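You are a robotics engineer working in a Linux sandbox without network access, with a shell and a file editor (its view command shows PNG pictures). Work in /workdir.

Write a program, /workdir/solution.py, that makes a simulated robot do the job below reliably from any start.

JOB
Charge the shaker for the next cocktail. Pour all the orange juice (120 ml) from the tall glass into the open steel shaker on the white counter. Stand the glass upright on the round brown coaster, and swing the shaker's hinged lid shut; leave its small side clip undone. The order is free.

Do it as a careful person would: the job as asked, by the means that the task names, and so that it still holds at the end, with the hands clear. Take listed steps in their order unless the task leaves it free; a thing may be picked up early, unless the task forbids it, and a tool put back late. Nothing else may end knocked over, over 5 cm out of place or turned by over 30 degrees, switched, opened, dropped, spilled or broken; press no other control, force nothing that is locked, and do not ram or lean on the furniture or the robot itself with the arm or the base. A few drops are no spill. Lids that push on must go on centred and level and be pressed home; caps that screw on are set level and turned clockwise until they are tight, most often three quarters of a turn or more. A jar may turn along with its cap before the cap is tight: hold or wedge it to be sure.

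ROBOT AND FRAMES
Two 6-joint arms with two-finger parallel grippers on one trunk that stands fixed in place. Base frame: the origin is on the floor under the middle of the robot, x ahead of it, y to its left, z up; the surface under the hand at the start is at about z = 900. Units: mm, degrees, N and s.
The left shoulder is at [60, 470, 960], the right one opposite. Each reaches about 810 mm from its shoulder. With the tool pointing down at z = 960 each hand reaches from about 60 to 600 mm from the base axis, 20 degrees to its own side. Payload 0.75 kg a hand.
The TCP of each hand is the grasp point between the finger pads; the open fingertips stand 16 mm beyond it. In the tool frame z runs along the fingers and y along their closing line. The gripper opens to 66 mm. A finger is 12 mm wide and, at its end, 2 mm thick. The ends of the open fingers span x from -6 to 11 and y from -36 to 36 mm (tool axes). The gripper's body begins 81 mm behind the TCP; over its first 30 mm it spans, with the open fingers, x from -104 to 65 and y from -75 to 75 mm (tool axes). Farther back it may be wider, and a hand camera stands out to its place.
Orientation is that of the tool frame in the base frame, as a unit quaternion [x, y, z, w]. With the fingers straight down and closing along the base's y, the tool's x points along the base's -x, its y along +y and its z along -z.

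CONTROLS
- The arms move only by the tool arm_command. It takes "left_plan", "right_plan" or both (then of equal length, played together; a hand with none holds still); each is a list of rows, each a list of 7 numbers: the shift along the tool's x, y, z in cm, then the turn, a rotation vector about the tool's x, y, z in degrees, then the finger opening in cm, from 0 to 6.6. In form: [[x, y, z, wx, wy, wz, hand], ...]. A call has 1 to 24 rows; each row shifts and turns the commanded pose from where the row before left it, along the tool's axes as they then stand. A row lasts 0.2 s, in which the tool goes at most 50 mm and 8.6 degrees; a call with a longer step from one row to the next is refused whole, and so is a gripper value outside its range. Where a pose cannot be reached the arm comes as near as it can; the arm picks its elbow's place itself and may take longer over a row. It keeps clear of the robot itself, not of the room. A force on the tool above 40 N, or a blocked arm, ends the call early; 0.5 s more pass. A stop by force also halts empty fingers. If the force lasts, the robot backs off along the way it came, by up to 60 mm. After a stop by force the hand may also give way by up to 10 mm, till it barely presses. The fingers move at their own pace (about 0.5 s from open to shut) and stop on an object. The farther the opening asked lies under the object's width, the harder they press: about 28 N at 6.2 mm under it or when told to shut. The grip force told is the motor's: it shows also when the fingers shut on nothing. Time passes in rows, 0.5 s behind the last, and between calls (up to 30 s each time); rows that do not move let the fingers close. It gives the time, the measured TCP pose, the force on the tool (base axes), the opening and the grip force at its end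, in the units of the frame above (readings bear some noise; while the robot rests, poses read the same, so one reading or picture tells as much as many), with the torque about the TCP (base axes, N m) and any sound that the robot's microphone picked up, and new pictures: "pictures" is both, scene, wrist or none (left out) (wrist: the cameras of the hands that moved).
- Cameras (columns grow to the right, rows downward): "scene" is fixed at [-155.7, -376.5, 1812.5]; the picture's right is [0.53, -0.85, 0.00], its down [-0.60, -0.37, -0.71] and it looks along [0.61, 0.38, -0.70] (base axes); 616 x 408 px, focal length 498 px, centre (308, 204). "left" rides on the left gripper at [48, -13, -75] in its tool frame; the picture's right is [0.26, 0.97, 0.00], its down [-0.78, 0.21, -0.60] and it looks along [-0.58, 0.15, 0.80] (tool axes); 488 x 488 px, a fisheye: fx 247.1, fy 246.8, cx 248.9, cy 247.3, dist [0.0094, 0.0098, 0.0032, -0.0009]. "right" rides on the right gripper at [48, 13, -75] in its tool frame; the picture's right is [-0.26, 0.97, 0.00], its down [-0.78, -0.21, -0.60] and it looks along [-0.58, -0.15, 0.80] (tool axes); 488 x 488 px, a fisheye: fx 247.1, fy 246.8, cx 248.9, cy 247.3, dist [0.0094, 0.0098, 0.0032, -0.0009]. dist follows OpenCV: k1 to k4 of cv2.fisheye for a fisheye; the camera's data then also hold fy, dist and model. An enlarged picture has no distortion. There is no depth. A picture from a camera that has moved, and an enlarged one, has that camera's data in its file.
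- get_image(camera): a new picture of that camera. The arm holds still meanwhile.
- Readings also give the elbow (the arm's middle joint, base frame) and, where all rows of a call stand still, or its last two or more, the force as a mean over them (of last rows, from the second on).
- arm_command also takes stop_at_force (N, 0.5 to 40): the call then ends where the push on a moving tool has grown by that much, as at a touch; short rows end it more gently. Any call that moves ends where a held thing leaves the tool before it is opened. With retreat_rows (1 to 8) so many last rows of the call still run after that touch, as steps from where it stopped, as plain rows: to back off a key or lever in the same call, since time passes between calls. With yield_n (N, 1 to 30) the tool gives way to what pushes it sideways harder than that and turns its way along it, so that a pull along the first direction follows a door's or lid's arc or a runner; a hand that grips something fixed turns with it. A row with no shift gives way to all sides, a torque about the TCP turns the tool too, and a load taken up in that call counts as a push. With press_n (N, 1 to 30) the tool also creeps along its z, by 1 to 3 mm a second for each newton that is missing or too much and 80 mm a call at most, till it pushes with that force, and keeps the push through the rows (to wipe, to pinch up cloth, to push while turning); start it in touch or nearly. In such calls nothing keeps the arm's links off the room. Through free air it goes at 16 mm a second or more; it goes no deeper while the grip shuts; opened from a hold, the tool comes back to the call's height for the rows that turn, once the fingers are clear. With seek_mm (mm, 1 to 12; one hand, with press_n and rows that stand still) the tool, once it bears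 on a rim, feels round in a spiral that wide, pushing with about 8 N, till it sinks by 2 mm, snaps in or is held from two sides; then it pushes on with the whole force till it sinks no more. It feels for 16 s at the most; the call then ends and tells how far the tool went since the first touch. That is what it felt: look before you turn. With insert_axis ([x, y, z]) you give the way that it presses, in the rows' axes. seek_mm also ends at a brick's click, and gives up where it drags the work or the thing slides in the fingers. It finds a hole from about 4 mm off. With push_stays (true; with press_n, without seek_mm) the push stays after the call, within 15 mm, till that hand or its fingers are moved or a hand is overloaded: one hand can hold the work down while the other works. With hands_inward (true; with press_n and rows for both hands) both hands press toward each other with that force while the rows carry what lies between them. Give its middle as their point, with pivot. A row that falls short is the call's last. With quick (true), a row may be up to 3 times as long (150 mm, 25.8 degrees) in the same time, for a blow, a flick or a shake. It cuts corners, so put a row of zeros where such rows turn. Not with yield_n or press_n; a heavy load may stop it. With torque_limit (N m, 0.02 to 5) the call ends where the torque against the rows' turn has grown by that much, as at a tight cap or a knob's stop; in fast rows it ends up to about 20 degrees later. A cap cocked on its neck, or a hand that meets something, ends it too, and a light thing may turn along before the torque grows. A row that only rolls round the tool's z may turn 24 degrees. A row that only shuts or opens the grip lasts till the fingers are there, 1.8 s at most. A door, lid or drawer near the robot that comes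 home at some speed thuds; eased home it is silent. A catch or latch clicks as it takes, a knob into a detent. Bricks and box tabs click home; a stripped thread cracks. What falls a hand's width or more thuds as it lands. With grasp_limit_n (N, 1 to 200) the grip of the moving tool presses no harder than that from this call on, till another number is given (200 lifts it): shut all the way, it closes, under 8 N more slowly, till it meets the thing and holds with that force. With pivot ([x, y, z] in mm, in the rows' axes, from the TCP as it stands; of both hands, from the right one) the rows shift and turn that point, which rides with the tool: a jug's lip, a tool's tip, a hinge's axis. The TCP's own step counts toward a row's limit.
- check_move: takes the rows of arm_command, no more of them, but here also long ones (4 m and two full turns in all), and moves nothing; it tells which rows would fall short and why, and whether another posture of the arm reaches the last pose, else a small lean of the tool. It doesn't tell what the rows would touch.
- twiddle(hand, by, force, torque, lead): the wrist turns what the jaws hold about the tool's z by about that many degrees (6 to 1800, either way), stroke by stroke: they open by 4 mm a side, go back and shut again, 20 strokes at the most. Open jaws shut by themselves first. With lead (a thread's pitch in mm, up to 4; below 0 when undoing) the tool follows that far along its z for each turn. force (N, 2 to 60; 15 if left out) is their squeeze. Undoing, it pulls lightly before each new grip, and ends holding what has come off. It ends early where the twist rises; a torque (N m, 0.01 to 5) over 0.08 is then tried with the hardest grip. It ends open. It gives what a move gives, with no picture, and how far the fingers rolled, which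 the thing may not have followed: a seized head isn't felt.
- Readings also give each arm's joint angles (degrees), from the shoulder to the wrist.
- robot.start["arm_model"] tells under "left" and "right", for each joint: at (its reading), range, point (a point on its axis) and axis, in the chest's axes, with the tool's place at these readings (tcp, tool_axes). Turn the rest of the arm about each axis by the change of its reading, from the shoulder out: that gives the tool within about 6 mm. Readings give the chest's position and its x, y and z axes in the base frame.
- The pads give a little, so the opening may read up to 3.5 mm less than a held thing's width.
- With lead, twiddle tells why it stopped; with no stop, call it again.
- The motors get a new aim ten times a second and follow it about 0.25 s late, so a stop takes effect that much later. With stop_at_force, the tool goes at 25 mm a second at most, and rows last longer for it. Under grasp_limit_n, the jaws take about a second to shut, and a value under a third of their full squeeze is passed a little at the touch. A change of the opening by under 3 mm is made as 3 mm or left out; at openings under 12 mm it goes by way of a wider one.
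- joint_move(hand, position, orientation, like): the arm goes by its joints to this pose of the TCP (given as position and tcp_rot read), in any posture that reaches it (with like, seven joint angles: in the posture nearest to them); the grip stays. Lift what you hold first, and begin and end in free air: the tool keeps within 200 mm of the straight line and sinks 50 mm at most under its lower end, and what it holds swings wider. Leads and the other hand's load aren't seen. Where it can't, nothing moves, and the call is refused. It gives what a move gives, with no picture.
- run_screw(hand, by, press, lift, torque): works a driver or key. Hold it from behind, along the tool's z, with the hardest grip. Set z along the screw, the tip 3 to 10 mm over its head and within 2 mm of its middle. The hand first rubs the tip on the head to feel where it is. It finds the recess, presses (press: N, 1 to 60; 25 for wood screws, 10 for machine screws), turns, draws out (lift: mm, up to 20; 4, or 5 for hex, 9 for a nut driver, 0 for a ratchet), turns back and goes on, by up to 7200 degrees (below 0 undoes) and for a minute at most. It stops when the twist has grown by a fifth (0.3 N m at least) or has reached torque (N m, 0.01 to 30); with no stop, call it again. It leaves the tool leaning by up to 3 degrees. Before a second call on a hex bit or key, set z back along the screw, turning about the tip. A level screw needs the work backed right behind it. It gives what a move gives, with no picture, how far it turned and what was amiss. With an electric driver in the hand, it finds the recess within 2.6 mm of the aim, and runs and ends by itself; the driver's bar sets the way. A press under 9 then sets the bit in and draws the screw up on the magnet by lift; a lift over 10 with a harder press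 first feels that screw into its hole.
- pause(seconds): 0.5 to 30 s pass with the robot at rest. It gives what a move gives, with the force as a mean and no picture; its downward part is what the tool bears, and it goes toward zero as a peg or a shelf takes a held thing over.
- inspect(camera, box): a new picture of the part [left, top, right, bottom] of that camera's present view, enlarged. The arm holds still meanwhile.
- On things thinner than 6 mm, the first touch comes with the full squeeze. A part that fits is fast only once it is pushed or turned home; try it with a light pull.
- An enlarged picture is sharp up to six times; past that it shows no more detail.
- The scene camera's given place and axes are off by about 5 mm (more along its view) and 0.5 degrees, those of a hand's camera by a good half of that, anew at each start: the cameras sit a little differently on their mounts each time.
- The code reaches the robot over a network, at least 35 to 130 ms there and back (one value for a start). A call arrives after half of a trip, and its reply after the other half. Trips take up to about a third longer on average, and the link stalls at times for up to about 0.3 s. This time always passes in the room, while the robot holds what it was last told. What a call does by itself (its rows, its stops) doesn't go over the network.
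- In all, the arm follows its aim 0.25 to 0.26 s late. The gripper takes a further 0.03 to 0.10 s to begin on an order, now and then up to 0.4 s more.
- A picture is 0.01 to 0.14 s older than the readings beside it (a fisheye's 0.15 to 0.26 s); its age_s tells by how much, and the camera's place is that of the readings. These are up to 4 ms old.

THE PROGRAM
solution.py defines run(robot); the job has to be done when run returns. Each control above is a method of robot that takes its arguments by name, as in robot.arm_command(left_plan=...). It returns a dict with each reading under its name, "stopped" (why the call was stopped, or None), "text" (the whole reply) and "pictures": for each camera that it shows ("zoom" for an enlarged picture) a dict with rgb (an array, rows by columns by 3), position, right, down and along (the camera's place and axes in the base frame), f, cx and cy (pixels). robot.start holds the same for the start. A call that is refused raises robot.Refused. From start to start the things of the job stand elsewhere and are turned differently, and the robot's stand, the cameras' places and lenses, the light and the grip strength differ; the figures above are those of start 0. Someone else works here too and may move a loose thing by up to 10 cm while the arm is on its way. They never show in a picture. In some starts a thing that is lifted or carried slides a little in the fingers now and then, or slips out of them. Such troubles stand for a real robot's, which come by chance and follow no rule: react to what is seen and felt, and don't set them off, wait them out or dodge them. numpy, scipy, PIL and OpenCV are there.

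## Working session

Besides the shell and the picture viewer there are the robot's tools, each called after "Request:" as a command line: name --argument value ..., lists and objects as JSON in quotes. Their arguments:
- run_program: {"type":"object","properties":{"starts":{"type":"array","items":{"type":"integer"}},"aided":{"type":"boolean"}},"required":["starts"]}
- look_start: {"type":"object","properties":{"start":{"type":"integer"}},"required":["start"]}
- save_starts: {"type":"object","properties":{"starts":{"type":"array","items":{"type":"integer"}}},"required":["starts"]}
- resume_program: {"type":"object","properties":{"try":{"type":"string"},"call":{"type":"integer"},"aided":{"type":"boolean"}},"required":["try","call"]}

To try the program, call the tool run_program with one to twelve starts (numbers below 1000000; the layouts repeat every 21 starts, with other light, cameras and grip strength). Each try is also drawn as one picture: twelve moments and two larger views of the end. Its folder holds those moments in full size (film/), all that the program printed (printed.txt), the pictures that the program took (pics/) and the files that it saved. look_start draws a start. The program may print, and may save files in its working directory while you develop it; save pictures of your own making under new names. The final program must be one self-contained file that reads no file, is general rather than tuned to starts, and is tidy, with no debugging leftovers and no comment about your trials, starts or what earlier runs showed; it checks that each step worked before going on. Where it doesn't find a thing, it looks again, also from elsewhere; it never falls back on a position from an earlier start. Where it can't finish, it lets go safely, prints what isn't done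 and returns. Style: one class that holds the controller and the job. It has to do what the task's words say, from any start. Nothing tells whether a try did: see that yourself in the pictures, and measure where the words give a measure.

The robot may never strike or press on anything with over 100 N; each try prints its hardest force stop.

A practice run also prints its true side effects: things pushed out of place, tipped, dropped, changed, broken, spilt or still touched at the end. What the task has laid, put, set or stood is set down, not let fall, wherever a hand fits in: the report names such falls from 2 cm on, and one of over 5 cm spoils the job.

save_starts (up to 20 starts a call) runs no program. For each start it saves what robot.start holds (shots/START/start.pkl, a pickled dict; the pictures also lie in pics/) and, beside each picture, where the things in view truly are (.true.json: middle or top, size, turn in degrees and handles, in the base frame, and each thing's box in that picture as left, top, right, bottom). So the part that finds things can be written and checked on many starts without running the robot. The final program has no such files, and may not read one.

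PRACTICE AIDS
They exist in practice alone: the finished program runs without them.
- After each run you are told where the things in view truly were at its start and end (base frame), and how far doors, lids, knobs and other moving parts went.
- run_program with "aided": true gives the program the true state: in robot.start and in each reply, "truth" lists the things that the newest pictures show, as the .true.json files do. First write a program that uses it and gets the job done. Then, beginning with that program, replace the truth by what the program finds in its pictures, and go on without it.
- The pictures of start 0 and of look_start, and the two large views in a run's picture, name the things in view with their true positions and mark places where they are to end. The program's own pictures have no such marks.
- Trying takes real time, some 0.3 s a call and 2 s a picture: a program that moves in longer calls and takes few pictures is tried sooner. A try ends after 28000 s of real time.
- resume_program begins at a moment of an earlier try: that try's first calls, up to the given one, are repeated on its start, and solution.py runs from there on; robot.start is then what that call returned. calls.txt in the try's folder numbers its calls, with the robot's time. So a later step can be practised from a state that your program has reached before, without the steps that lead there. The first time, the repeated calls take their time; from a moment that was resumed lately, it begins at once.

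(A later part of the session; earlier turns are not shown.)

View /workdir/runs/013_start21/pics/000_scene.png

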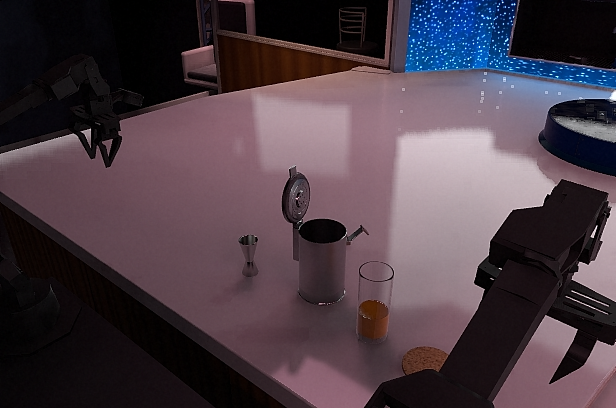

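```bash
cd /workdir; cat dev/build.sh; wc -l dev/p*.py
```

```text
#!/bin/sh
cd /workdir/dev; cat p0_head.py p1_geometry.py p2_vision.py p3_plan.py p4_motion.py p5_job.py > final.py
if [ "$1" = final ]; then cp final.py ../solution.py; else cat final.py p9_dev.py | sed "s/@MODE@/$1/" > ../solution.py; fi
cp final.py tmp.py; python -m py_compile ../solution.py && python -m pyflakes final.py 2>/dev/null; wc -l final.py
  113 dev/p0_head.py
  113 dev/p1_geometry.py
  342 dev/p2_vision.py
  197 dev/p3_plan.py
  216 dev/p4_motion.py
  261 dev/p5_job.py
   77 dev/p9_dev.py
 1319 total
```

```bash
cd /workdir/dev; cat p0_head.py p1_geometry.py
```

```text
"""Pour the juice into the shaker, stand the glass on the coaster and shut the shaker's lid."""
import cv2
import numpy as np
from scipy.spatial.transform import Rotation

HANDS = ("left", "right")
CAMERAS = ("scene",) + HANDS
THINGS = ("glass", "shaker", "coaster", "measure")
UP = np.array([0.0, 0.0, 1.0])

# The arm (mm, degrees). Joints are counted like the right arm's: waist, shoulder, elbow, forearm roll, wrist, roll.
UPPER_ARM, FOREARM, HAND_LENGTH, ELBOW_BEND = 305.8, 300.0, 199.8, 11.2
SHOULDER = {"left": np.array([60.0, 470.0, 960.0]), "right": np.array([60.0, -470.0, 960.0])}
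JOINT_SIGN = {"left": np.array([-1, 1, 1, -1, 1, -1]), "right": np.ones(6)}
JOINT_LOW = np.array([-60.0, -90.0, 24.0, -160.0, -98.0, -165.0])
JOINT_HIGH = np.array([120.0, 66.0, 165.0, 160.0, 118.0, 165.0])
TOOL_IN_WRIST = np.array([[0.0, 0.0, 1.0], [0.0, 1.0, 0.0], [-1.0, 0.0, 0.0]])
# How far the soft joints stay off their aim: as a base and per 600 mm of reach, and for a full glass at that reach.
SAG = [0.0, 0.45, -0.4, 0.0, -0.15, 0.0], [0.0, -1.9, 0.1, 0.0, 0.0, 0.0]
FRICTION = [0.18, 0.05, 0.4, 0.2, 0.3, 0.2], [0.0, 1.1, 0.0, 0.0, 0.0, 0.0]
LOAD_SAG = [0.0, -0.62, -0.4, 0.0, 0.0, 0.0]
OPEN, GRIP, SHUT = 6.6, 5.0, 0.0
# Postures high over everything, for looking round and for holding the glass out of the way, and the waist's turns for them.
LOOKOUT, CARRY = np.array([0.0, -25.0, 85.0, 0.0, 75.0, 0.0]), np.array([0.0, -25.0, 100.0, 0.0, 22.0, 0.0])
LOOKOUT_TURNS = (45.0, 10.0, 75.0)

# The hand in tool axes: corners of an open finger, and balls (x, y, z, radius) that fill a shut finger and the palm.
FINGER = [[9.0, 33.0, 16.0], [-1.0, 33.0, 16.0], [-18.2, 37.5, -35.0], [8.2, 36.0, 16.0], [17.5, 50.4, -25.0],
          [-22.0, 39.0, -50.0], [22.0, 39.0, -55.0], [22.0, 75.0, -55.0], [-22.0, 75.0, -55.0]]
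FINGER_BALLS = np.array([[4, 1, 12, 5], [3, 4, 0, 8], [1, 8, -15, 12], [0, 11, -35, 18], [0, 12, -62, 22]], float)
PALM_BALLS = np.array([[0, 58, -96, 23], [0, -58, -96, 23], [0, 28, -100, 28], [0, -28, -100, 28], [0, 0, -125, 38],
                       [0, 0, -162, 36], [50, 0, -84, 22], [-50, 0, -130, 22], [-96, 9, -114, 18], [-96, -9, -114, 18],
                       [-80, 9, -123, 18], [-80, -9, -123, 18]], float)

# The things. Each has its origin at the middle of its foot; the shaker's hinge lies along its own +y.
COUNTER = 900.0
GLASS_RADIUS, GLASS_HEIGHT, JUICE_RADIUS, JUICE_FLOOR = 31.0, 150.0, 28.5, 13.0
COASTER_RADIUS, COASTER_HEIGHT = 50.0, 6.0
SHAKER_RADIUS, SHAKER_HEIGHT = 50.0, 154.0
HINGE = np.array([0.0, 56.6, 158.0])
LID_RADIUS, LID_TOP, LID_OPEN = 52.0, 161.5, 95.0
CLIP_BEARING = -52.0
CENTRE = {"glass": 75.0, "coaster": 3.0, "shaker": 120.0, "measure": 44.0, "fingers": 0.0}
# Upright drums (x, y, radius, bottom, top) that enclose them.
DRUMS = {
    "glass": [(0, 0, 32, 0, 150)],
    "coaster": [(0, 0, 50, 0, 6)],
    "measure": [(0, 0, 24, 0, 90)],
    "shaker": [(0, 0, 51, 0, 154), (0, 55, 15, 70, 163), (40, -51, 13, 118, 143), (54, -69, 14, 130, 152)],
    "lid": [(0, 0, 52, 154, 162), (0, 0, 32, 147, 155), (0, -57, 14, 156, 164)],
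}

# Taking the glass: where the fingers hold it, and how far they may be pitched down.
GRIP_POINT = np.array([4.0, 0.0, 75.0])
GRIP_PITCHES = (5.0, 12.0, 20.0, 28.0)
# Pouring: the glass's tilt, and how far its lip then is short of the shaker's axis and above the shaker's rim.
POUR = np.array([[0, 65, 180], [15, 52, 165], [30, 38, 140], [45, 25, 100], [58, 18, 68], [70, 16, 48], [80, 15, 38],
                 [90, 15, 33], [104, 13, 32], [118, 11, 32]], float)
# Shutting the lid: the shut fingers' tip, and strokes as the spot that it pushes on the lid's back, its run-up and a cost.
FINGERTIP = np.array([4.0, 0.0, 16.0])
STROKES = np.array([[0, -32, LID_TOP, 0, 0, 40, 0], [0, -32, LID_TOP, 0, 0, 60, 1],
                    [26, -22, LID_TOP, 0, 0, 50, 2], [-26, -22, LID_TOP, 0, 0, 50, 2],
                    [28, -14, LID_TOP, 25, 0, 34, 4], [-28, -14, LID_TOP, -25, 0, 34, 4]], float)

# The fingertips' distance from a glass's axis before they go in and after they let go; what a change of hands costs.
APPROACH, RETREAT, RELAY_COST = 105.0, 70.0, 16.0
ATTEMPTS = 4
ELBOW_ROOM = {"shaker": 140.0, "coaster": 95.0, "measure": 90.0}

# Where things are looked for, how much round them is enlarged, and how well an outline has to fit where the
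# thing is expected, and anywhere else.
SEARCH_LOW, SEARCH_HIGH = (230.0, -620.0), (800.0, 560.0)
EXTENT = {"glass": 110.0, "coaster": 90.0, "shaker": 190.0, "measure": 80.0}
LEAST_MARK = {"glass": 0.39, "coaster": 0.4, "shaker": 0.34, "measure": 0.4}
SURE_MARK = {"glass": 0.55, "coaster": 0.62, "shaker": 0.5, "measure": 0.55}

# What is estimated, in blocks of six, and how far each number may be off before anything has been seen.
SPREAD = {
    "left": [1.0, 0.8, 0.8, 2.0, 1.8, 2.0],
    "right": [1.0, 0.8, 0.8, 2.0, 1.8, 2.0],
    "left camera": [1.6, 1.6, 3.5, 0.3, 0.3, 0.3],
    "right camera": [1.6, 1.6, 3.5, 0.3, 0.3, 0.3],
    "scene camera": [4.0, 4.0, 8.0, 0.4, 0.4, 0.4],
    "glass": [25.0, 25.0, 1.0, 0.3, 0.3, 0.1],
    "coaster": [25.0, 25.0, 1.0, 0.3, 0.3, 0.1],
    "shaker": [25.0, 25.0, 1.0, 0.3, 0.3, 10.0],
    "measure": [25.0, 25.0, 1.0, 0.3, 0.3, 0.1],
}
DRIFT = [0.2, 0.25, 0.25, 0.4, 0.4, 0.4]
BLOCK = {name: slice(6 * i, 6 * i + 6) for i, name in enumerate(SPREAD)}


class ShakerJob:
    def __init__(self, robot):
        self.robot = robot
        self.random = np.random.default_rng(0)
        self.state = np.zeros(6 * len(SPREAD))
        self.cover = np.diag(np.concatenate(list(SPREAD.values())) ** 2)
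        self.known = set()
        self.holder, self.grip, self.glass_stood = None, None, None
        self.clicked = False
        self.juice = True
        self.lid = LID_OPEN
        start = robot.start
        self.readings = {hand: start for hand in HANDS}
        self.home = {hand: self.joints_of(start, hand) for hand in HANDS}
        self.command = dict(self.home)
        self.opening = {hand: OPEN for hand in HANDS}
        self.lag = {hand: np.zeros(6) for hand in HANDS}
        self.mount = {camera: self.given_pose(start["pictures"][camera]) for camera in CAMERAS}
        for hand in HANDS:
            self.mount[hand] = np.linalg.inv(self.tool_of(start, hand)) @ self.mount[hand]

    # ---------------------------------------------------------------- geometry

    @staticmethod
    def turn(axis, degrees):
        """Rotation matrices about the x (0), y (1) or z (2) axis."""
        angle = np.radians(degrees)
        matrix = np.zeros(np.shape(angle) + (3, 3))
        i, j = (axis + 1) % 3, (axis + 2) % 3
        matrix[..., axis, axis] = 1.0
        matrix[..., i, i] = matrix[..., j, j] = np.cos(angle)
        matrix[..., j, i] = np.sin(angle)
        matrix[..., i, j] = -np.sin(angle)
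        return matrix

    @staticmethod
    def spin(vector):
        return Rotation.from_rotvec(vector, degrees=True).as_matrix()

    @staticmethod
    def spin_of(matrix):
        return Rotation.from_matrix(matrix).as_rotvec(degrees=True)

    @staticmethod
    def pose(place, axes):
        place, axes = np.asarray(place, float), np.asarray(axes, float)
        result = np.zeros(np.broadcast_shapes(place.shape[:-1], axes.shape[:-2]) + (4, 4))
        result[..., :3, :3], result[..., :3, 3], result[..., 3, 3] = axes, place, 1.0
        return result

    @staticmethod
    def carry(pose, points):
        """Points given in a pose's frame, in the frame that the pose is given in."""
        return points @ np.swapaxes(pose[..., :3, :3], -1, -2) + pose[..., None, :3, 3]

    @staticmethod
    def bearing(vector):
        return np.degrees(np.arctan2(vector[..., 1], vector[..., 0]))

    @staticmethod
    def tilt(pose):
        return np.degrees(np.arccos(np.clip(pose[..., 2, 2], -1.0, 1.0)))

    def pierced(self, frame, drum, eye, points, margin=0.0, beyond=False):
        """Which sight lines from `eye` pass through a drum before they reach their points, or anywhere."""
        x, y, radius, bottom, top = drum
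        local = self.carry(np.linalg.inv(frame), np.vstack([eye, points])) - [x, y, 0.0]
        eye, rays = local[0], local[1:] - local[0]
        ends = (np.array([[bottom - margin], [top + margin]]) - eye[2]) / (rays[:, 2] + 1e-9)
        first, last = np.clip(np.sort(ends, 0), 0.0, np.inf if beyond else 1.0)
        nearest = np.clip(-rays[:, :2] @ eye[:2] / (rays[:, :2] ** 2).sum(1), first, last)
        return (first < last) & (np.hypot(*(eye + nearest[:, None] * rays)[:, :2].T) < radius + margin)

    def elbow(self, hand, joints):
        lean = self.turn(2, joints[..., 0]) @ self.turn(1, joints[..., 1] + ELBOW_BEND)
        return SHOULDER[hand] + UPPER_ARM * lean[..., 2]

    def forward(self, hand, joints):
        forearm = self.turn(2, joints[..., 0]) @ self.turn(1, joints[..., 1] + joints[..., 2] - 90.0)
        wrist = self.turn(0, joints[..., 3]) @ self.turn(1, joints[..., 4]) @ self.turn(0, joints[..., 5])
        axes = forearm @ wrist @ TOOL_IN_WRIST
        return self.pose(self.elbow(hand, joints) + FOREARM * forearm[..., 0] + HAND_LENGTH * axes[..., 2], axes)

    @staticmethod
    def joints_of(reply, hand):
        return np.delete(reply[hand + "_joint angles"], 2) * JOINT_SIGN[hand]

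    def tool_of(self, reply, hand):
        return self.pose(reply[hand + "_position"], Rotation.from_quat(reply[hand + "_tcp_rot"]).as_matrix())

    def correction(self, hand, reply, state):
        """What takes the hand's read pose to its true one."""
        joints = self.joints_of(reply, hand)
        read, true = self.forward(hand, np.array([joints, joints + state[BLOCK[hand]]]))
        return true @ np.linalg.inv(read)

    def true_tool(self, hand, reply, state):
        return self.correction(hand, reply, state) @ self.tool_of(reply, hand)

    def thing_pose(self, name, readings, state):
        values = state[BLOCK[name]]
        pose = self.pose(values[:3], self.spin([values[3], values[4], 0.0]) @ self.turn(2, values[5]))
        if name == "glass" and self.holder:
            return self.true_tool(self.holder, readings[self.holder], state) @ self.grip @ pose
        return pose

    def inverse(self, hand, poses, flip):
        """Joints for tool poses, with the wrist bent down (flip 1) or up (-1); NaN where out of reach."""
        wrist = poses[..., :3, 3] - HAND_LENGTH * poses[..., :3, 2] - SHOULDER[hand]
        cosine = ((wrist ** 2).sum(-1) - UPPER_ARM ** 2 - FOREARM ** 2) / (2 * UPPER_ARM * FOREARM)
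        bend = np.where(np.abs(cosine) <= 1.0, np.arccos(np.clip(cosine, -1.0, 1.0)), np.nan)
        lean = np.arctan2(np.hypot(wrist[..., 0], wrist[..., 1]), wrist[..., 2])
        lean = lean - np.arctan2(FOREARM * np.sin(bend), UPPER_ARM + FOREARM * np.cos(bend))
        forearm = self.turn(2, self.bearing(wrist)) @ self.turn(1, np.degrees(lean + bend) - 90.0)
        rest = np.swapaxes(forearm, -1, -2) @ poses[..., :3, :3] @ TOOL_IN_WRIST.T
        angles = [np.radians(self.bearing(wrist)), lean, bend,
                  np.arctan2(flip * rest[..., 1, 0], -flip * rest[..., 2, 0]),
                  flip * np.arccos(np.clip(rest[..., 0, 0], -1.0, 1.0)),
                  np.arctan2(flip * rest[..., 0, 1], flip * rest[..., 0, 2])]
        return np.degrees(np.stack(angles, -1)) + [0.0, -ELBOW_BEND, ELBOW_BEND, 0.0, 0.0, 0.0]

    def facing(self, bearing, pitch, roll=0.0):
        """Tool axes for fingers that point along a bearing, pitched down and rolled by so much."""
        return self.turn(2, bearing) @ self.turn(1, pitch) @ self.turn(0, roll) @ TOOL_IN_WRIST

    def joints(self, hand):
        return self.joints_of(self.readings[hand], hand) + self.state[BLOCK[hand]]

    def tool(self, hand):
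        return self.true_tool(hand, self.readings[hand], self.state)

    def place_of(self, name):
        return self.thing_pose(name, self.readings, self.state)
```

```bash
cd /workdir/dev; cat p2_vision.py
```

```text
    # ---------------------------------------------------------------- outlines of the things

    @staticmethod
    def ring(radius, height, count):
        angle = np.arange(count) * 2 * np.pi / count
        cos, sin, zero = np.cos(angle), np.sin(angle), np.zeros(count)
        return np.column_stack([radius * cos, radius * sin, zero + height, -sin, cos, zero])

    @staticmethod
    def lines(corners, count):
        corners = np.array(corners, float)
        share = (np.arange(count)[:, None] + 0.5) / count
        return np.vstack([np.hstack([a + (b - a) * share, np.tile((b - a) / np.linalg.norm(b - a), (count, 1))])
                          for a, b in zip(corners[:-1], corners[1:])])

    def flanks(self, eye, low, high, count):
        """The two sides of a round body between two (radius, height) pairs, counter-clockwise as seen."""
        half = np.degrees(np.arccos(min(low[0] / np.hypot(*eye[:2]), 0.95)))
        sides = []
        for sign in (1, -1):
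            out = self.turn(2, self.bearing(eye) + sign * half)[:, 0]
            sides.append(self.lines([out * r + UP * z for r, z in (low, high)[::sign]], count))
        return np.vstack(sides)

    def moved(self, pose, edges):
        return np.hstack([self.carry(pose, edges[:, :3]), edges[:, 3:] @ pose[:3, :3].T])

    def lid_pose(self, angle):
        axes = self.turn(0, -np.asarray(angle, float))
        return self.pose(HINGE - axes @ HINGE, axes)

    def shaker_outline(self, eye, lid):
        lid_pose = self.lid_pose(lid)
        tab = [[-12, -54, 160], [-12, -68.5, 160], [12, -68.5, 160], [12, -54, 160]]
        lid_edges = [self.ring(LID_RADIUS, 155.0, 36), self.ring(LID_RADIUS, LID_TOP, 36), self.lines(tab, 4),
                     self.ring(32.0, 149.0, 16)]
        clip = [[55, -9, 125], [87, -9, 151], [99, -9, 139], [99, 9, 139], [87, 9, 151], [55, 9, 125]]
        edges = np.vstack([
            self.ring(SHAKER_RADIUS - 1.0, SHAKER_HEIGHT, 48), self.ring(SHAKER_RADIUS + 2.0, 2.5, 56),
            self.flanks(eye, (SHAKER_RADIUS, 8.0), (SHAKER_RADIUS, 146.0), 14),
            self.lines([[-13, 63, 150], [-13, 63, 70], [13, 63, 70], [13, 63, 150]], 5),
            self.moved(self.pose(np.zeros(3), self.turn(2, CLIP_BEARING)), self.lines(clip, 4)),
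            self.moved(lid_pose, np.vstack(lid_edges))])
        hidden = self.pierced(np.eye(4), (0.0, 0.0, SHAKER_RADIUS - 3.0, 0.0, SHAKER_HEIGHT - 4.0), eye, edges[:, :3])
        return edges[~hidden & ~self.pierced(lid_pose, (0.0, 0.0, LID_RADIUS - 1.5, 157.0, 159.0), eye, edges[:, :3])]

    def outline(self, name, eye, lid=None):
        """Edges seen from `eye`, as rows of point and direction, and which of them bound something orange."""
        plain, orange, wall = np.zeros((0, 6)), np.zeros((0, 6)), GLASS_RADIUS - 0.5

        def front(edges):
            return edges[(edges[:, :2] * (eye[:2] - edges[:, :2])).sum(1) > 0]

        if name == "shaker":
            plain = self.shaker_outline(eye, self.lid if lid is None else lid)
        elif name == "coaster":
            orange = self.ring(COASTER_RADIUS, COASTER_HEIGHT, 64)
            orange[(orange[:, :2] * (eye[:2] - orange[:, :2])).sum(1) > 0, 2] = 0.5
        elif name == "glass" and self.juice and self.tilt(self.place_of("glass")) < 20.0:
            plain = np.vstack([self.ring(wall, GLASS_HEIGHT, 40), self.flanks(eye, (wall, 85.0), (wall, 146.0), 8)])
            orange = np.vstack([self.flanks(eye, (JUICE_RADIUS, JUICE_FLOOR + 1.0), (JUICE_RADIUS, 50.0), 16),
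                                front(self.ring(JUICE_RADIUS, JUICE_FLOOR, 48))])
        elif name == "glass":
            plain = np.vstack([self.ring(wall, GLASS_HEIGHT, 48), self.flanks(eye, (wall, 2.0), (wall, 146.0), 16),
                               self.ring(JUICE_RADIUS - 0.5, JUICE_FLOOR - 1.0, 44), front(self.ring(wall, 0.5, 20))])
        elif name == "measure":
            plain = np.vstack([self.ring(20.5, 88.0, 28), self.flanks(eye, (9.0, 42.0), (20.5, 86.0), 8),
                               self.flanks(eye, (18.0, 1.0), (9.0, 34.0), 5), front(self.ring(18.0, 0.5, 16))])
        else:
            finger = np.vstack([self.lines(FINGER[:2], 8), self.lines(FINGER[1:3], 20), self.lines(FINGER[3:5], 12)])
            plain = np.vstack([finger, finger * [1, -1, 1, 1, -1, 1]])
        return np.vstack([plain, orange]), np.arange(len(plain) + len(orange)) >= len(plain)

    # ---------------------------------------------------------------- pictures

    def blank_view(self, camera):
        """What a camera would see now, without a picture's content."""
        return {"camera": camera, "picture": self.robot.start["pictures"][camera], "readings": dict(self.readings),
                "aim": np.eye(4), "searching": False}

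    def make_view(self, camera, picture):
        """A picture with the readings of its moment and its edge maps: plain edges and edges of orange areas."""
        light = cv2.GaussianBlur(np.log(picture["rgb"].astype(np.float32) + 20.0), (0, 0), 0.8)
        orange = np.clip(cv2.GaussianBlur(light[..., 1] - light[..., 2], (0, 0), 0.8), -0.03, None)
        (gx, ox), (gy, oy) = ([cv2.Sobel(layer, cv2.CV_32F, *order) / 8.0 for layer in (light, orange)]
                              for order in ((1, 0), (0, 1)))
        tensor = np.dstack([(gx * gx - gy * gy).mean(2), (2 * gx * gy).mean(2), (gx * gx + gy * gy).mean(2)])
        tensor = cv2.GaussianBlur(tensor, (0, 0), 0.9)
        floor = np.clip(6.0 * np.percentile(tensor[..., 2], 35), 0.008 ** 2, 0.03 ** 2)
        slope = np.dstack([ox, oy])
        strength = np.dstack([tensor[..., :2] / np.sqrt(tensor[..., 2:] + floor), slope])
        field = np.dstack([tensor[..., :2] / (tensor[..., 2:] + floor),
                           slope / np.sqrt((slope ** 2).sum(2, keepdims=True) + 0.025 ** 2)])
        holder = np.eye(4) if camera == "scene" else self.tool_of(self.readings[camera], camera)
        aim = self.pose(np.zeros(3), (np.linalg.inv(holder @ self.mount[camera]) @ self.given_pose(picture))[:3, :3])
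        return dict(self.blank_view(camera), picture=picture, aim=aim, orange=orange, strength=strength,
                    fields={0: field})

    def given_pose(self, picture):
        axes = Rotation.from_matrix(np.column_stack([picture[key] for key in ("right", "down", "along")]))
        return self.pose(picture["position"], axes.as_matrix())

    def camera_pose(self, view, state):
        camera, error = view["camera"], state[BLOCK[view["camera"] + " camera"]]
        pose = self.mount[camera] @ self.pose(error[:3], self.spin(error[3:])) @ view["aim"]
        return pose if camera == "scene" else self.true_tool(camera, view["readings"][camera], state) @ pose

    def seen_pose(self, name, view, state):
        """A thing's pose in a view's camera frame."""
        if name == "fingers":
            thing = self.true_tool(view["camera"], view["readings"][view["camera"]], state)
        else:
            thing = self.thing_pose(name, view["readings"], state)
        return np.linalg.inv(self.camera_pose(view, state)) @ thing

    @staticmethod
    def project(picture, points):
        x, y, z = points[..., 0], points[..., 1], points[..., 2]
        if picture.get("model") == "fisheye":
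            radius = np.hypot(x, y) + 1e-9
            angle = np.arctan2(radius, z)
            scale = angle * np.polyval([*picture["dist"][::-1], 1.0], np.minimum(angle, 1.3) ** 2) / radius
        else:
            scale = 1.0 / np.maximum(z, 1.0)
        return np.stack([picture["cx"] + picture["f"] * x * scale,
                         picture["cy"] + picture.get("fy", picture["f"]) * y * scale], -1)

    def draw(self, view, poses, edges):
        """Pixels of edges, and their normals (toward the orange side), for poses in the camera frame."""
        pixels = self.project(view["picture"], self.carry(poses, edges[:, :3]))
        step = self.project(view["picture"], self.carry(poses, edges[:, :3] + edges[:, 3:])) - pixels
        step /= np.linalg.norm(step, axis=-1, keepdims=True) + 1e-9
        return pixels, np.stack([step[..., 1], -step[..., 0]], -1)

    @staticmethod
    def sample(field, pixels, normals, orange):
        """How well an edge map agrees with edges of these normals at these pixels."""
        flat = np.clip(pixels.reshape(-1, pixels.shape[-2], 2), -9, 9999).astype(np.float32)
        values = cv2.remap(field, flat, None, cv2.INTER_LINEAR).reshape(pixels.shape[:-1] + (4,))
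        nx, ny = normals[..., 0], normals[..., 1]
        return np.where(orange, values[..., 2] * nx + values[..., 3] * ny,
                        values[..., 0] * (nx * nx - ny * ny) + values[..., 1] * 2 * nx * ny)

    def agreement(self, view, pixels, normals, orange, blur=0):
        if blur not in view["fields"]:
            view["fields"][blur] = cv2.GaussianBlur(view["fields"][0], (0, 0), blur)
        return self.sample(view["fields"][blur], pixels, normals, orange)

    def visible_outline(self, name, view, pose, lid=None):
        """The part of a thing's outline that a view shows, thinned where it crowds, and its share of the whole."""
        edges, orange = self.outline(name, np.linalg.inv(pose)[:3, 3], lid)
        points = self.carry(pose, edges[:, :3])
        pixels = self.project(view["picture"], points)
        shown = ((pixels > 3) & (pixels < np.array(view["picture"]["rgb"].shape[1::-1]) - 4)).all(1)
        shown &= points @ view["aim"][2, :3] > 0.43 * np.linalg.norm(points, axis=1)
        if name == "fingers":
            return edges[shown], orange[shown], shown.mean()
        shown &= ~self.covered(name, view, points)
        cell = 4.0 * view["picture"]["f"] / np.linalg.norm(points, axis=1).mean()
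        keep = np.flatnonzero(shown)[np.unique(np.round(pixels[shown] / cell) @ [1.0, 1e4], return_index=True)[1]]
        return edges[keep], orange[keep], shown.mean()

    def covered(self, name, view, points):
        """Which of a thing's points (camera frame) are hidden by the robot or by the other things.

        In a search, those in front of the other things are left out too, lest they be taken for this one.
        """
        if "screens" not in view:
            view["screens"] = self.screens(view)
        to_camera, centres, radii, fingers = view["screens"]
        along = np.clip(points @ centres.T / (points ** 2).sum(1, keepdims=True), 0.0, 1.0)
        hidden = (np.linalg.norm(along[..., None] * points[:, None] - centres, axis=-1) < radii).any(1)
        for frame, drums in self.obstacles(name, "coaster", *["lid"] * (name == "shaker")):
            for drum in drums:
                hidden |= self.pierced(to_camera @ frame, drum, np.zeros(3), points, 4.0 * view["searching"],
                                       view["searching"])
        pixels = np.clip(self.project(view["picture"], points), 0, np.array(fingers.shape[::-1]) - 1).astype(int)
        return hidden | (fingers[pixels[:, 1], pixels[:, 0]] > 0)

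    def screens(self, view):
        """The way into a view's frame, balls in it that fill the arms, and a mask of a hand camera's own fingers."""
        camera, parts = view["camera"], []
        fingers = np.zeros(view["picture"]["rgb"].shape[:2], np.uint8)
        for hand in HANDS:
            reply = view["readings"][hand]
            if hand != camera:
                joints = self.joints_of(reply, hand) + self.state[BLOCK[hand]]
                parts.append(self.arm_balls(hand, joints, self.hand_balls(reply[hand + "_width"] / 10.0)))
                parts.append((np.linspace(SHOULDER[hand], self.elbow(hand, joints), 7), [45.0] * 7))
                continue
            pose = self.seen_pose("fingers", view, self.state)
            finger = np.array(FINGER) + [0.0, reply[hand + "_width"] / 2.0 - 33.0, 0.0]
            for side in (1, -1):
                pixels = self.project(view["picture"], self.carry(pose, finger * [1, side, 1]))
                cv2.fillConvexPoly(fingers, cv2.convexHull(np.clip(pixels, -3e4, 3e4).astype(np.int32)), 1)
        centres, radii = (np.concatenate(column) for column in zip(*parts))
        to_camera = np.linalg.inv(self.camera_pose(view, self.state))
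        return to_camera, self.carry(to_camera, centres), radii, cv2.dilate(fingers, np.ones((9, 9), np.uint8))

    # ---------------------------------------------------------------- fitting outlines to pictures

    def nudged(self, name, pose, changes):
        """A pose in the camera frame, shifted and turned about the thing's middle."""
        centre = pose[:3, 3] + pose[:3, 2] * CENTRE[name]
        turns = self.spin(changes[..., 3:])
        return self.pose(centre + changes[..., :3] + turns @ (pose[:3, 3] - centre), turns @ pose[:3, :3])

    def sensitivity(self, name, view):
        """A thing's pose in the camera frame, and how it changes with the estimated numbers."""
        pose = self.seen_pose(name, view, self.state)
        slopes = np.zeros((6, len(self.state)))
        for block in {name, view["camera"], view["camera"] + " camera", self.holder} & set(BLOCK):
            for index in range(BLOCK[block].start, BLOCK[block].stop):
                other = self.seen_pose(name, view, self.state + 0.01 * (np.arange(len(self.state)) == index))
                slopes[:3, index] = (other - pose)[:3] @ [0.0, 0.0, CENTRE[name], 1.0]
                slopes[3:, index] = self.spin_of(other[:3, :3] @ pose[:3, :3].T)
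        return pose, slopes / 0.01

    def roughly_fit(self, name, view, pose, prior):
        """Narrow down a cloud of likely poses, on sharper and sharper edge maps."""
        change, spread, precision = np.zeros(6), 1.5 ** 2 * prior, np.linalg.inv(prior)
        for count, blur in ((2500, 4), (1000, 3), (600, 2), (400, 1.2), (400, 1.2), (300, 0), (300, 0)):
            edges, orange, _ = self.visible_outline(name, view, self.nudged(name, pose, change))
            if len(edges) < 12:
                break
            tries = change + self.random.standard_normal((count, 6)) @ np.linalg.cholesky(spread).T
            tries[0] = change
            marks = self.agreement(view, *self.draw(view, self.nudged(name, pose, tries), edges), orange, blur).mean(1)
            marks -= 0.004 / (1.0 + blur) * ((tries @ precision) * tries).sum(1)
            best = tries[np.argsort(-marks)[:20]]
            change = best[0]
            spread = 0.1 * spread + 0.9 * (best - change).T @ (best - change) / len(best)
        return change

    def fit(self, name, view):
        """Fit a thing's outline to a view, within what is known. The result holds the estimate that would follow."""
        pose, slopes = self.sensitivity(name, view)
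        prior = slopes @ self.cover @ slopes.T + np.diag([0.2, 0.2, 0.2, 0.1, 0.1, 0.1]) ** 2
        change = self.roughly_fit(name, view, pose, prior)
        precision = np.linalg.inv(prior)
        for reach in (3.0, 3.0, 2.0, 2.0, 1.5, 1.5):
            edges, orange, share = self.visible_outline(name, view, self.nudged(name, pose, change))
            if len(edges) < 12:
                return {"mark": 0.0, "share": share, "surprise": 0.0, "state": self.state, "cover": self.cover}
            pixels, normals = self.draw(view, self.nudged(name, pose, change + 0.05 * np.eye(7, 6, -1)), edges)
            jacobian = ((pixels[1:] - pixels[0]) * normals[0]).sum(2).T / 0.05
            offsets = np.linspace(-reach, reach, 25)[:, None]
            across = pixels[0] + offsets[..., None] * normals[0]
            profile = np.maximum(self.sample(view["strength"], across, normals[0], orange), 0.0)
            profile = (profile / (profile.max(0) + 1e-9)) ** 6 + 1e-9
            miss = (profile * offsets).sum(0) / profile.sum(0)
            support = np.clip(self.agreement(view, pixels[0] + miss[:, None] * normals[0], normals[0], orange), 0, 1)
            weights = support ** 2 / (1.0 + (2.0 * miss / reach) ** 2) / 2.0 ** 2
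            posterior = np.linalg.inv(precision + (jacobian.T * weights) @ jacobian)
            change = change + posterior @ ((jacobian.T * weights) @ miss - precision @ change)
        mark = self.agreement(view, *self.draw(view, self.nudged(name, pose, change), edges), orange).mean()
        gain = self.cover @ slopes.T @ precision
        return {"mark": mark, "share": share, "surprise": np.sqrt(change @ precision @ change),
                "state": self.state + gain @ change, "cover": self.cover - gain @ (prior - posterior) @ gain.T}

    def accept(self, result):
        self.state, self.cover = result["state"].copy(), result["cover"].copy()

    def forget(self, name, values, spread=None):
        """Start a thing's estimate afresh."""
        block = BLOCK[name]
        self.state[block] = values
        self.cover[block, :] = self.cover[:, block] = 0.0
        self.cover[block, block] = np.diag(np.square(SPREAD[name] if spread is None else spread))

    def ground(self, name, places):
        """The height at which a thing stands at these places: the glass may be on the coaster."""
        on_coaster = np.linalg.norm(places - self.place_of("coaster")[:2, 3], axis=-1) < COASTER_RADIUS
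        return COUNTER + COASTER_HEIGHT * (on_coaster & (name == "glass" and "coaster" in self.known))

    def candidates(self, name, view, low, high, count):
        """The places on the counter between two corners where a view shows something most like this thing."""
        camera = self.camera_pose(view, self.state)
        to_camera, eye = np.linalg.inv(camera), camera[:3, 3]
        grid = np.stack(np.meshgrid(*(np.arange(a, b, 6.0) for a, b in zip(low, high))), -1).reshape(-1, 2)
        grid = np.column_stack([grid, self.ground(name, grid)])
        size = np.array(view["picture"]["rgb"].shape[1::-1])
        pixels = self.project(view["picture"], self.carry(to_camera, grid + UP * CENTRE[name]))
        grid = grid[((pixels > -10) & (pixels < size + 10)).all(1)]
        if not len(grid):
            return []
        middle = np.median(grid, 0)
        blur = round(max(0.6, 3.0 * view["picture"]["f"] / np.linalg.norm(eye - middle)), 1)
        marks = []
        turns = np.arange(0.0, 360.0, 15.0) if name == "shaker" else [0.0]
        for turn in turns:
            typical_eye = self.turn(2, -turn) @ [np.hypot(*(eye - middle)[:2]), 0.0, eye[2] - COUNTER]
            edges, orange = self.outline(name, typical_eye)
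            poses = to_camera @ self.pose(grid, self.turn(2, self.bearing(eye - grid) + turn))
            keep = np.arange(len(grid))
            marks.append(np.zeros(len(grid)))
            for stride, width in ((4, 1.5 * blur), (1, blur)):
                pixels, normals = self.draw(view, poses[keep], edges[::stride])
                found = self.agreement(view, pixels, normals, orange[::stride], width).mean(1)
                keep, found = keep[np.argsort(-found)[:400]], np.sort(found)[::-1][:400]
            marks[-1][keep] = found
        marks, places = np.array(marks), []
        for _ in range(count):
            turn, index = np.unravel_index(marks.argmax(), marks.shape)
            if marks[turn, index] <= 0:
                break
            places.append(np.append(grid[index], [0.0, 0.0, self.bearing(eye - grid[index]) + turns[turn], marks[turn, index]]))
            similar = np.abs((np.array(turns) - turns[turn] + 180.0) % 360.0 - 180.0) < 50.0
            marks[np.ix_(similar, np.linalg.norm(grid - grid[index], axis=1) < 35.0)] = 0.0
        return places

    def best_fit(self, name, view, guesses, spread=None):
        """The best of the fits from some fresh guesses at a thing's pose."""
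        before = {"mark": 0.0, "share": 0.0, "state": self.state, "cover": self.cover}
        results = [before]
        for guess in guesses:
            self.accept(before)
            self.forget(name, guess[:6], spread)
            results.append(self.fit(name, view))
        self.accept(before)
        return max(results, key=lambda result: result["mark"] * min(result["share"] / 0.6, 1.0))

    def match(self, name, view, centre, reach):
        """The best fit of a thing that may stand anywhere within `reach` of a place, turned any way."""
        view = dict(view, searching=True)
        guesses = self.candidates(name, view, centre[:2] - reach, centre[:2] + reach, 4)
        return self.best_fit(name, view, [guess for guess in guesses if np.hypot(*(guess[:2] - centre[:2])) < reach + 6.0])

    def read_lid(self, view):
        """The lid's angle that fits a view of the shaker best."""
        pose, angles, marks = self.seen_pose("shaker", view, self.state), np.arange(0.0, 107.0, 2.5), []
        for angle in angles:
            edges, orange, _ = self.visible_outline("shaker", view, pose, angle)
            support = self.agreement(view, *self.draw(view, pose, edges), orange, 1.2) if len(edges) else edges
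            marks.append((support - 0.15).sum())
        return angles[np.argmax(marks)]

    def orange_level(self, view):
        """How orange the lowest part of the glass looks inside."""
        inside = np.vstack([self.ring(12.0, JUICE_FLOOR + height, 12)[:, :3] for height in (3.0, 5.0, 7.0)])
        pixels = self.project(view["picture"], self.carry(self.seen_pose("glass", view, self.state), inside))
        return np.median(cv2.remap(view["orange"], pixels[None].astype(np.float32), None, cv2.INTER_LINEAR))
```

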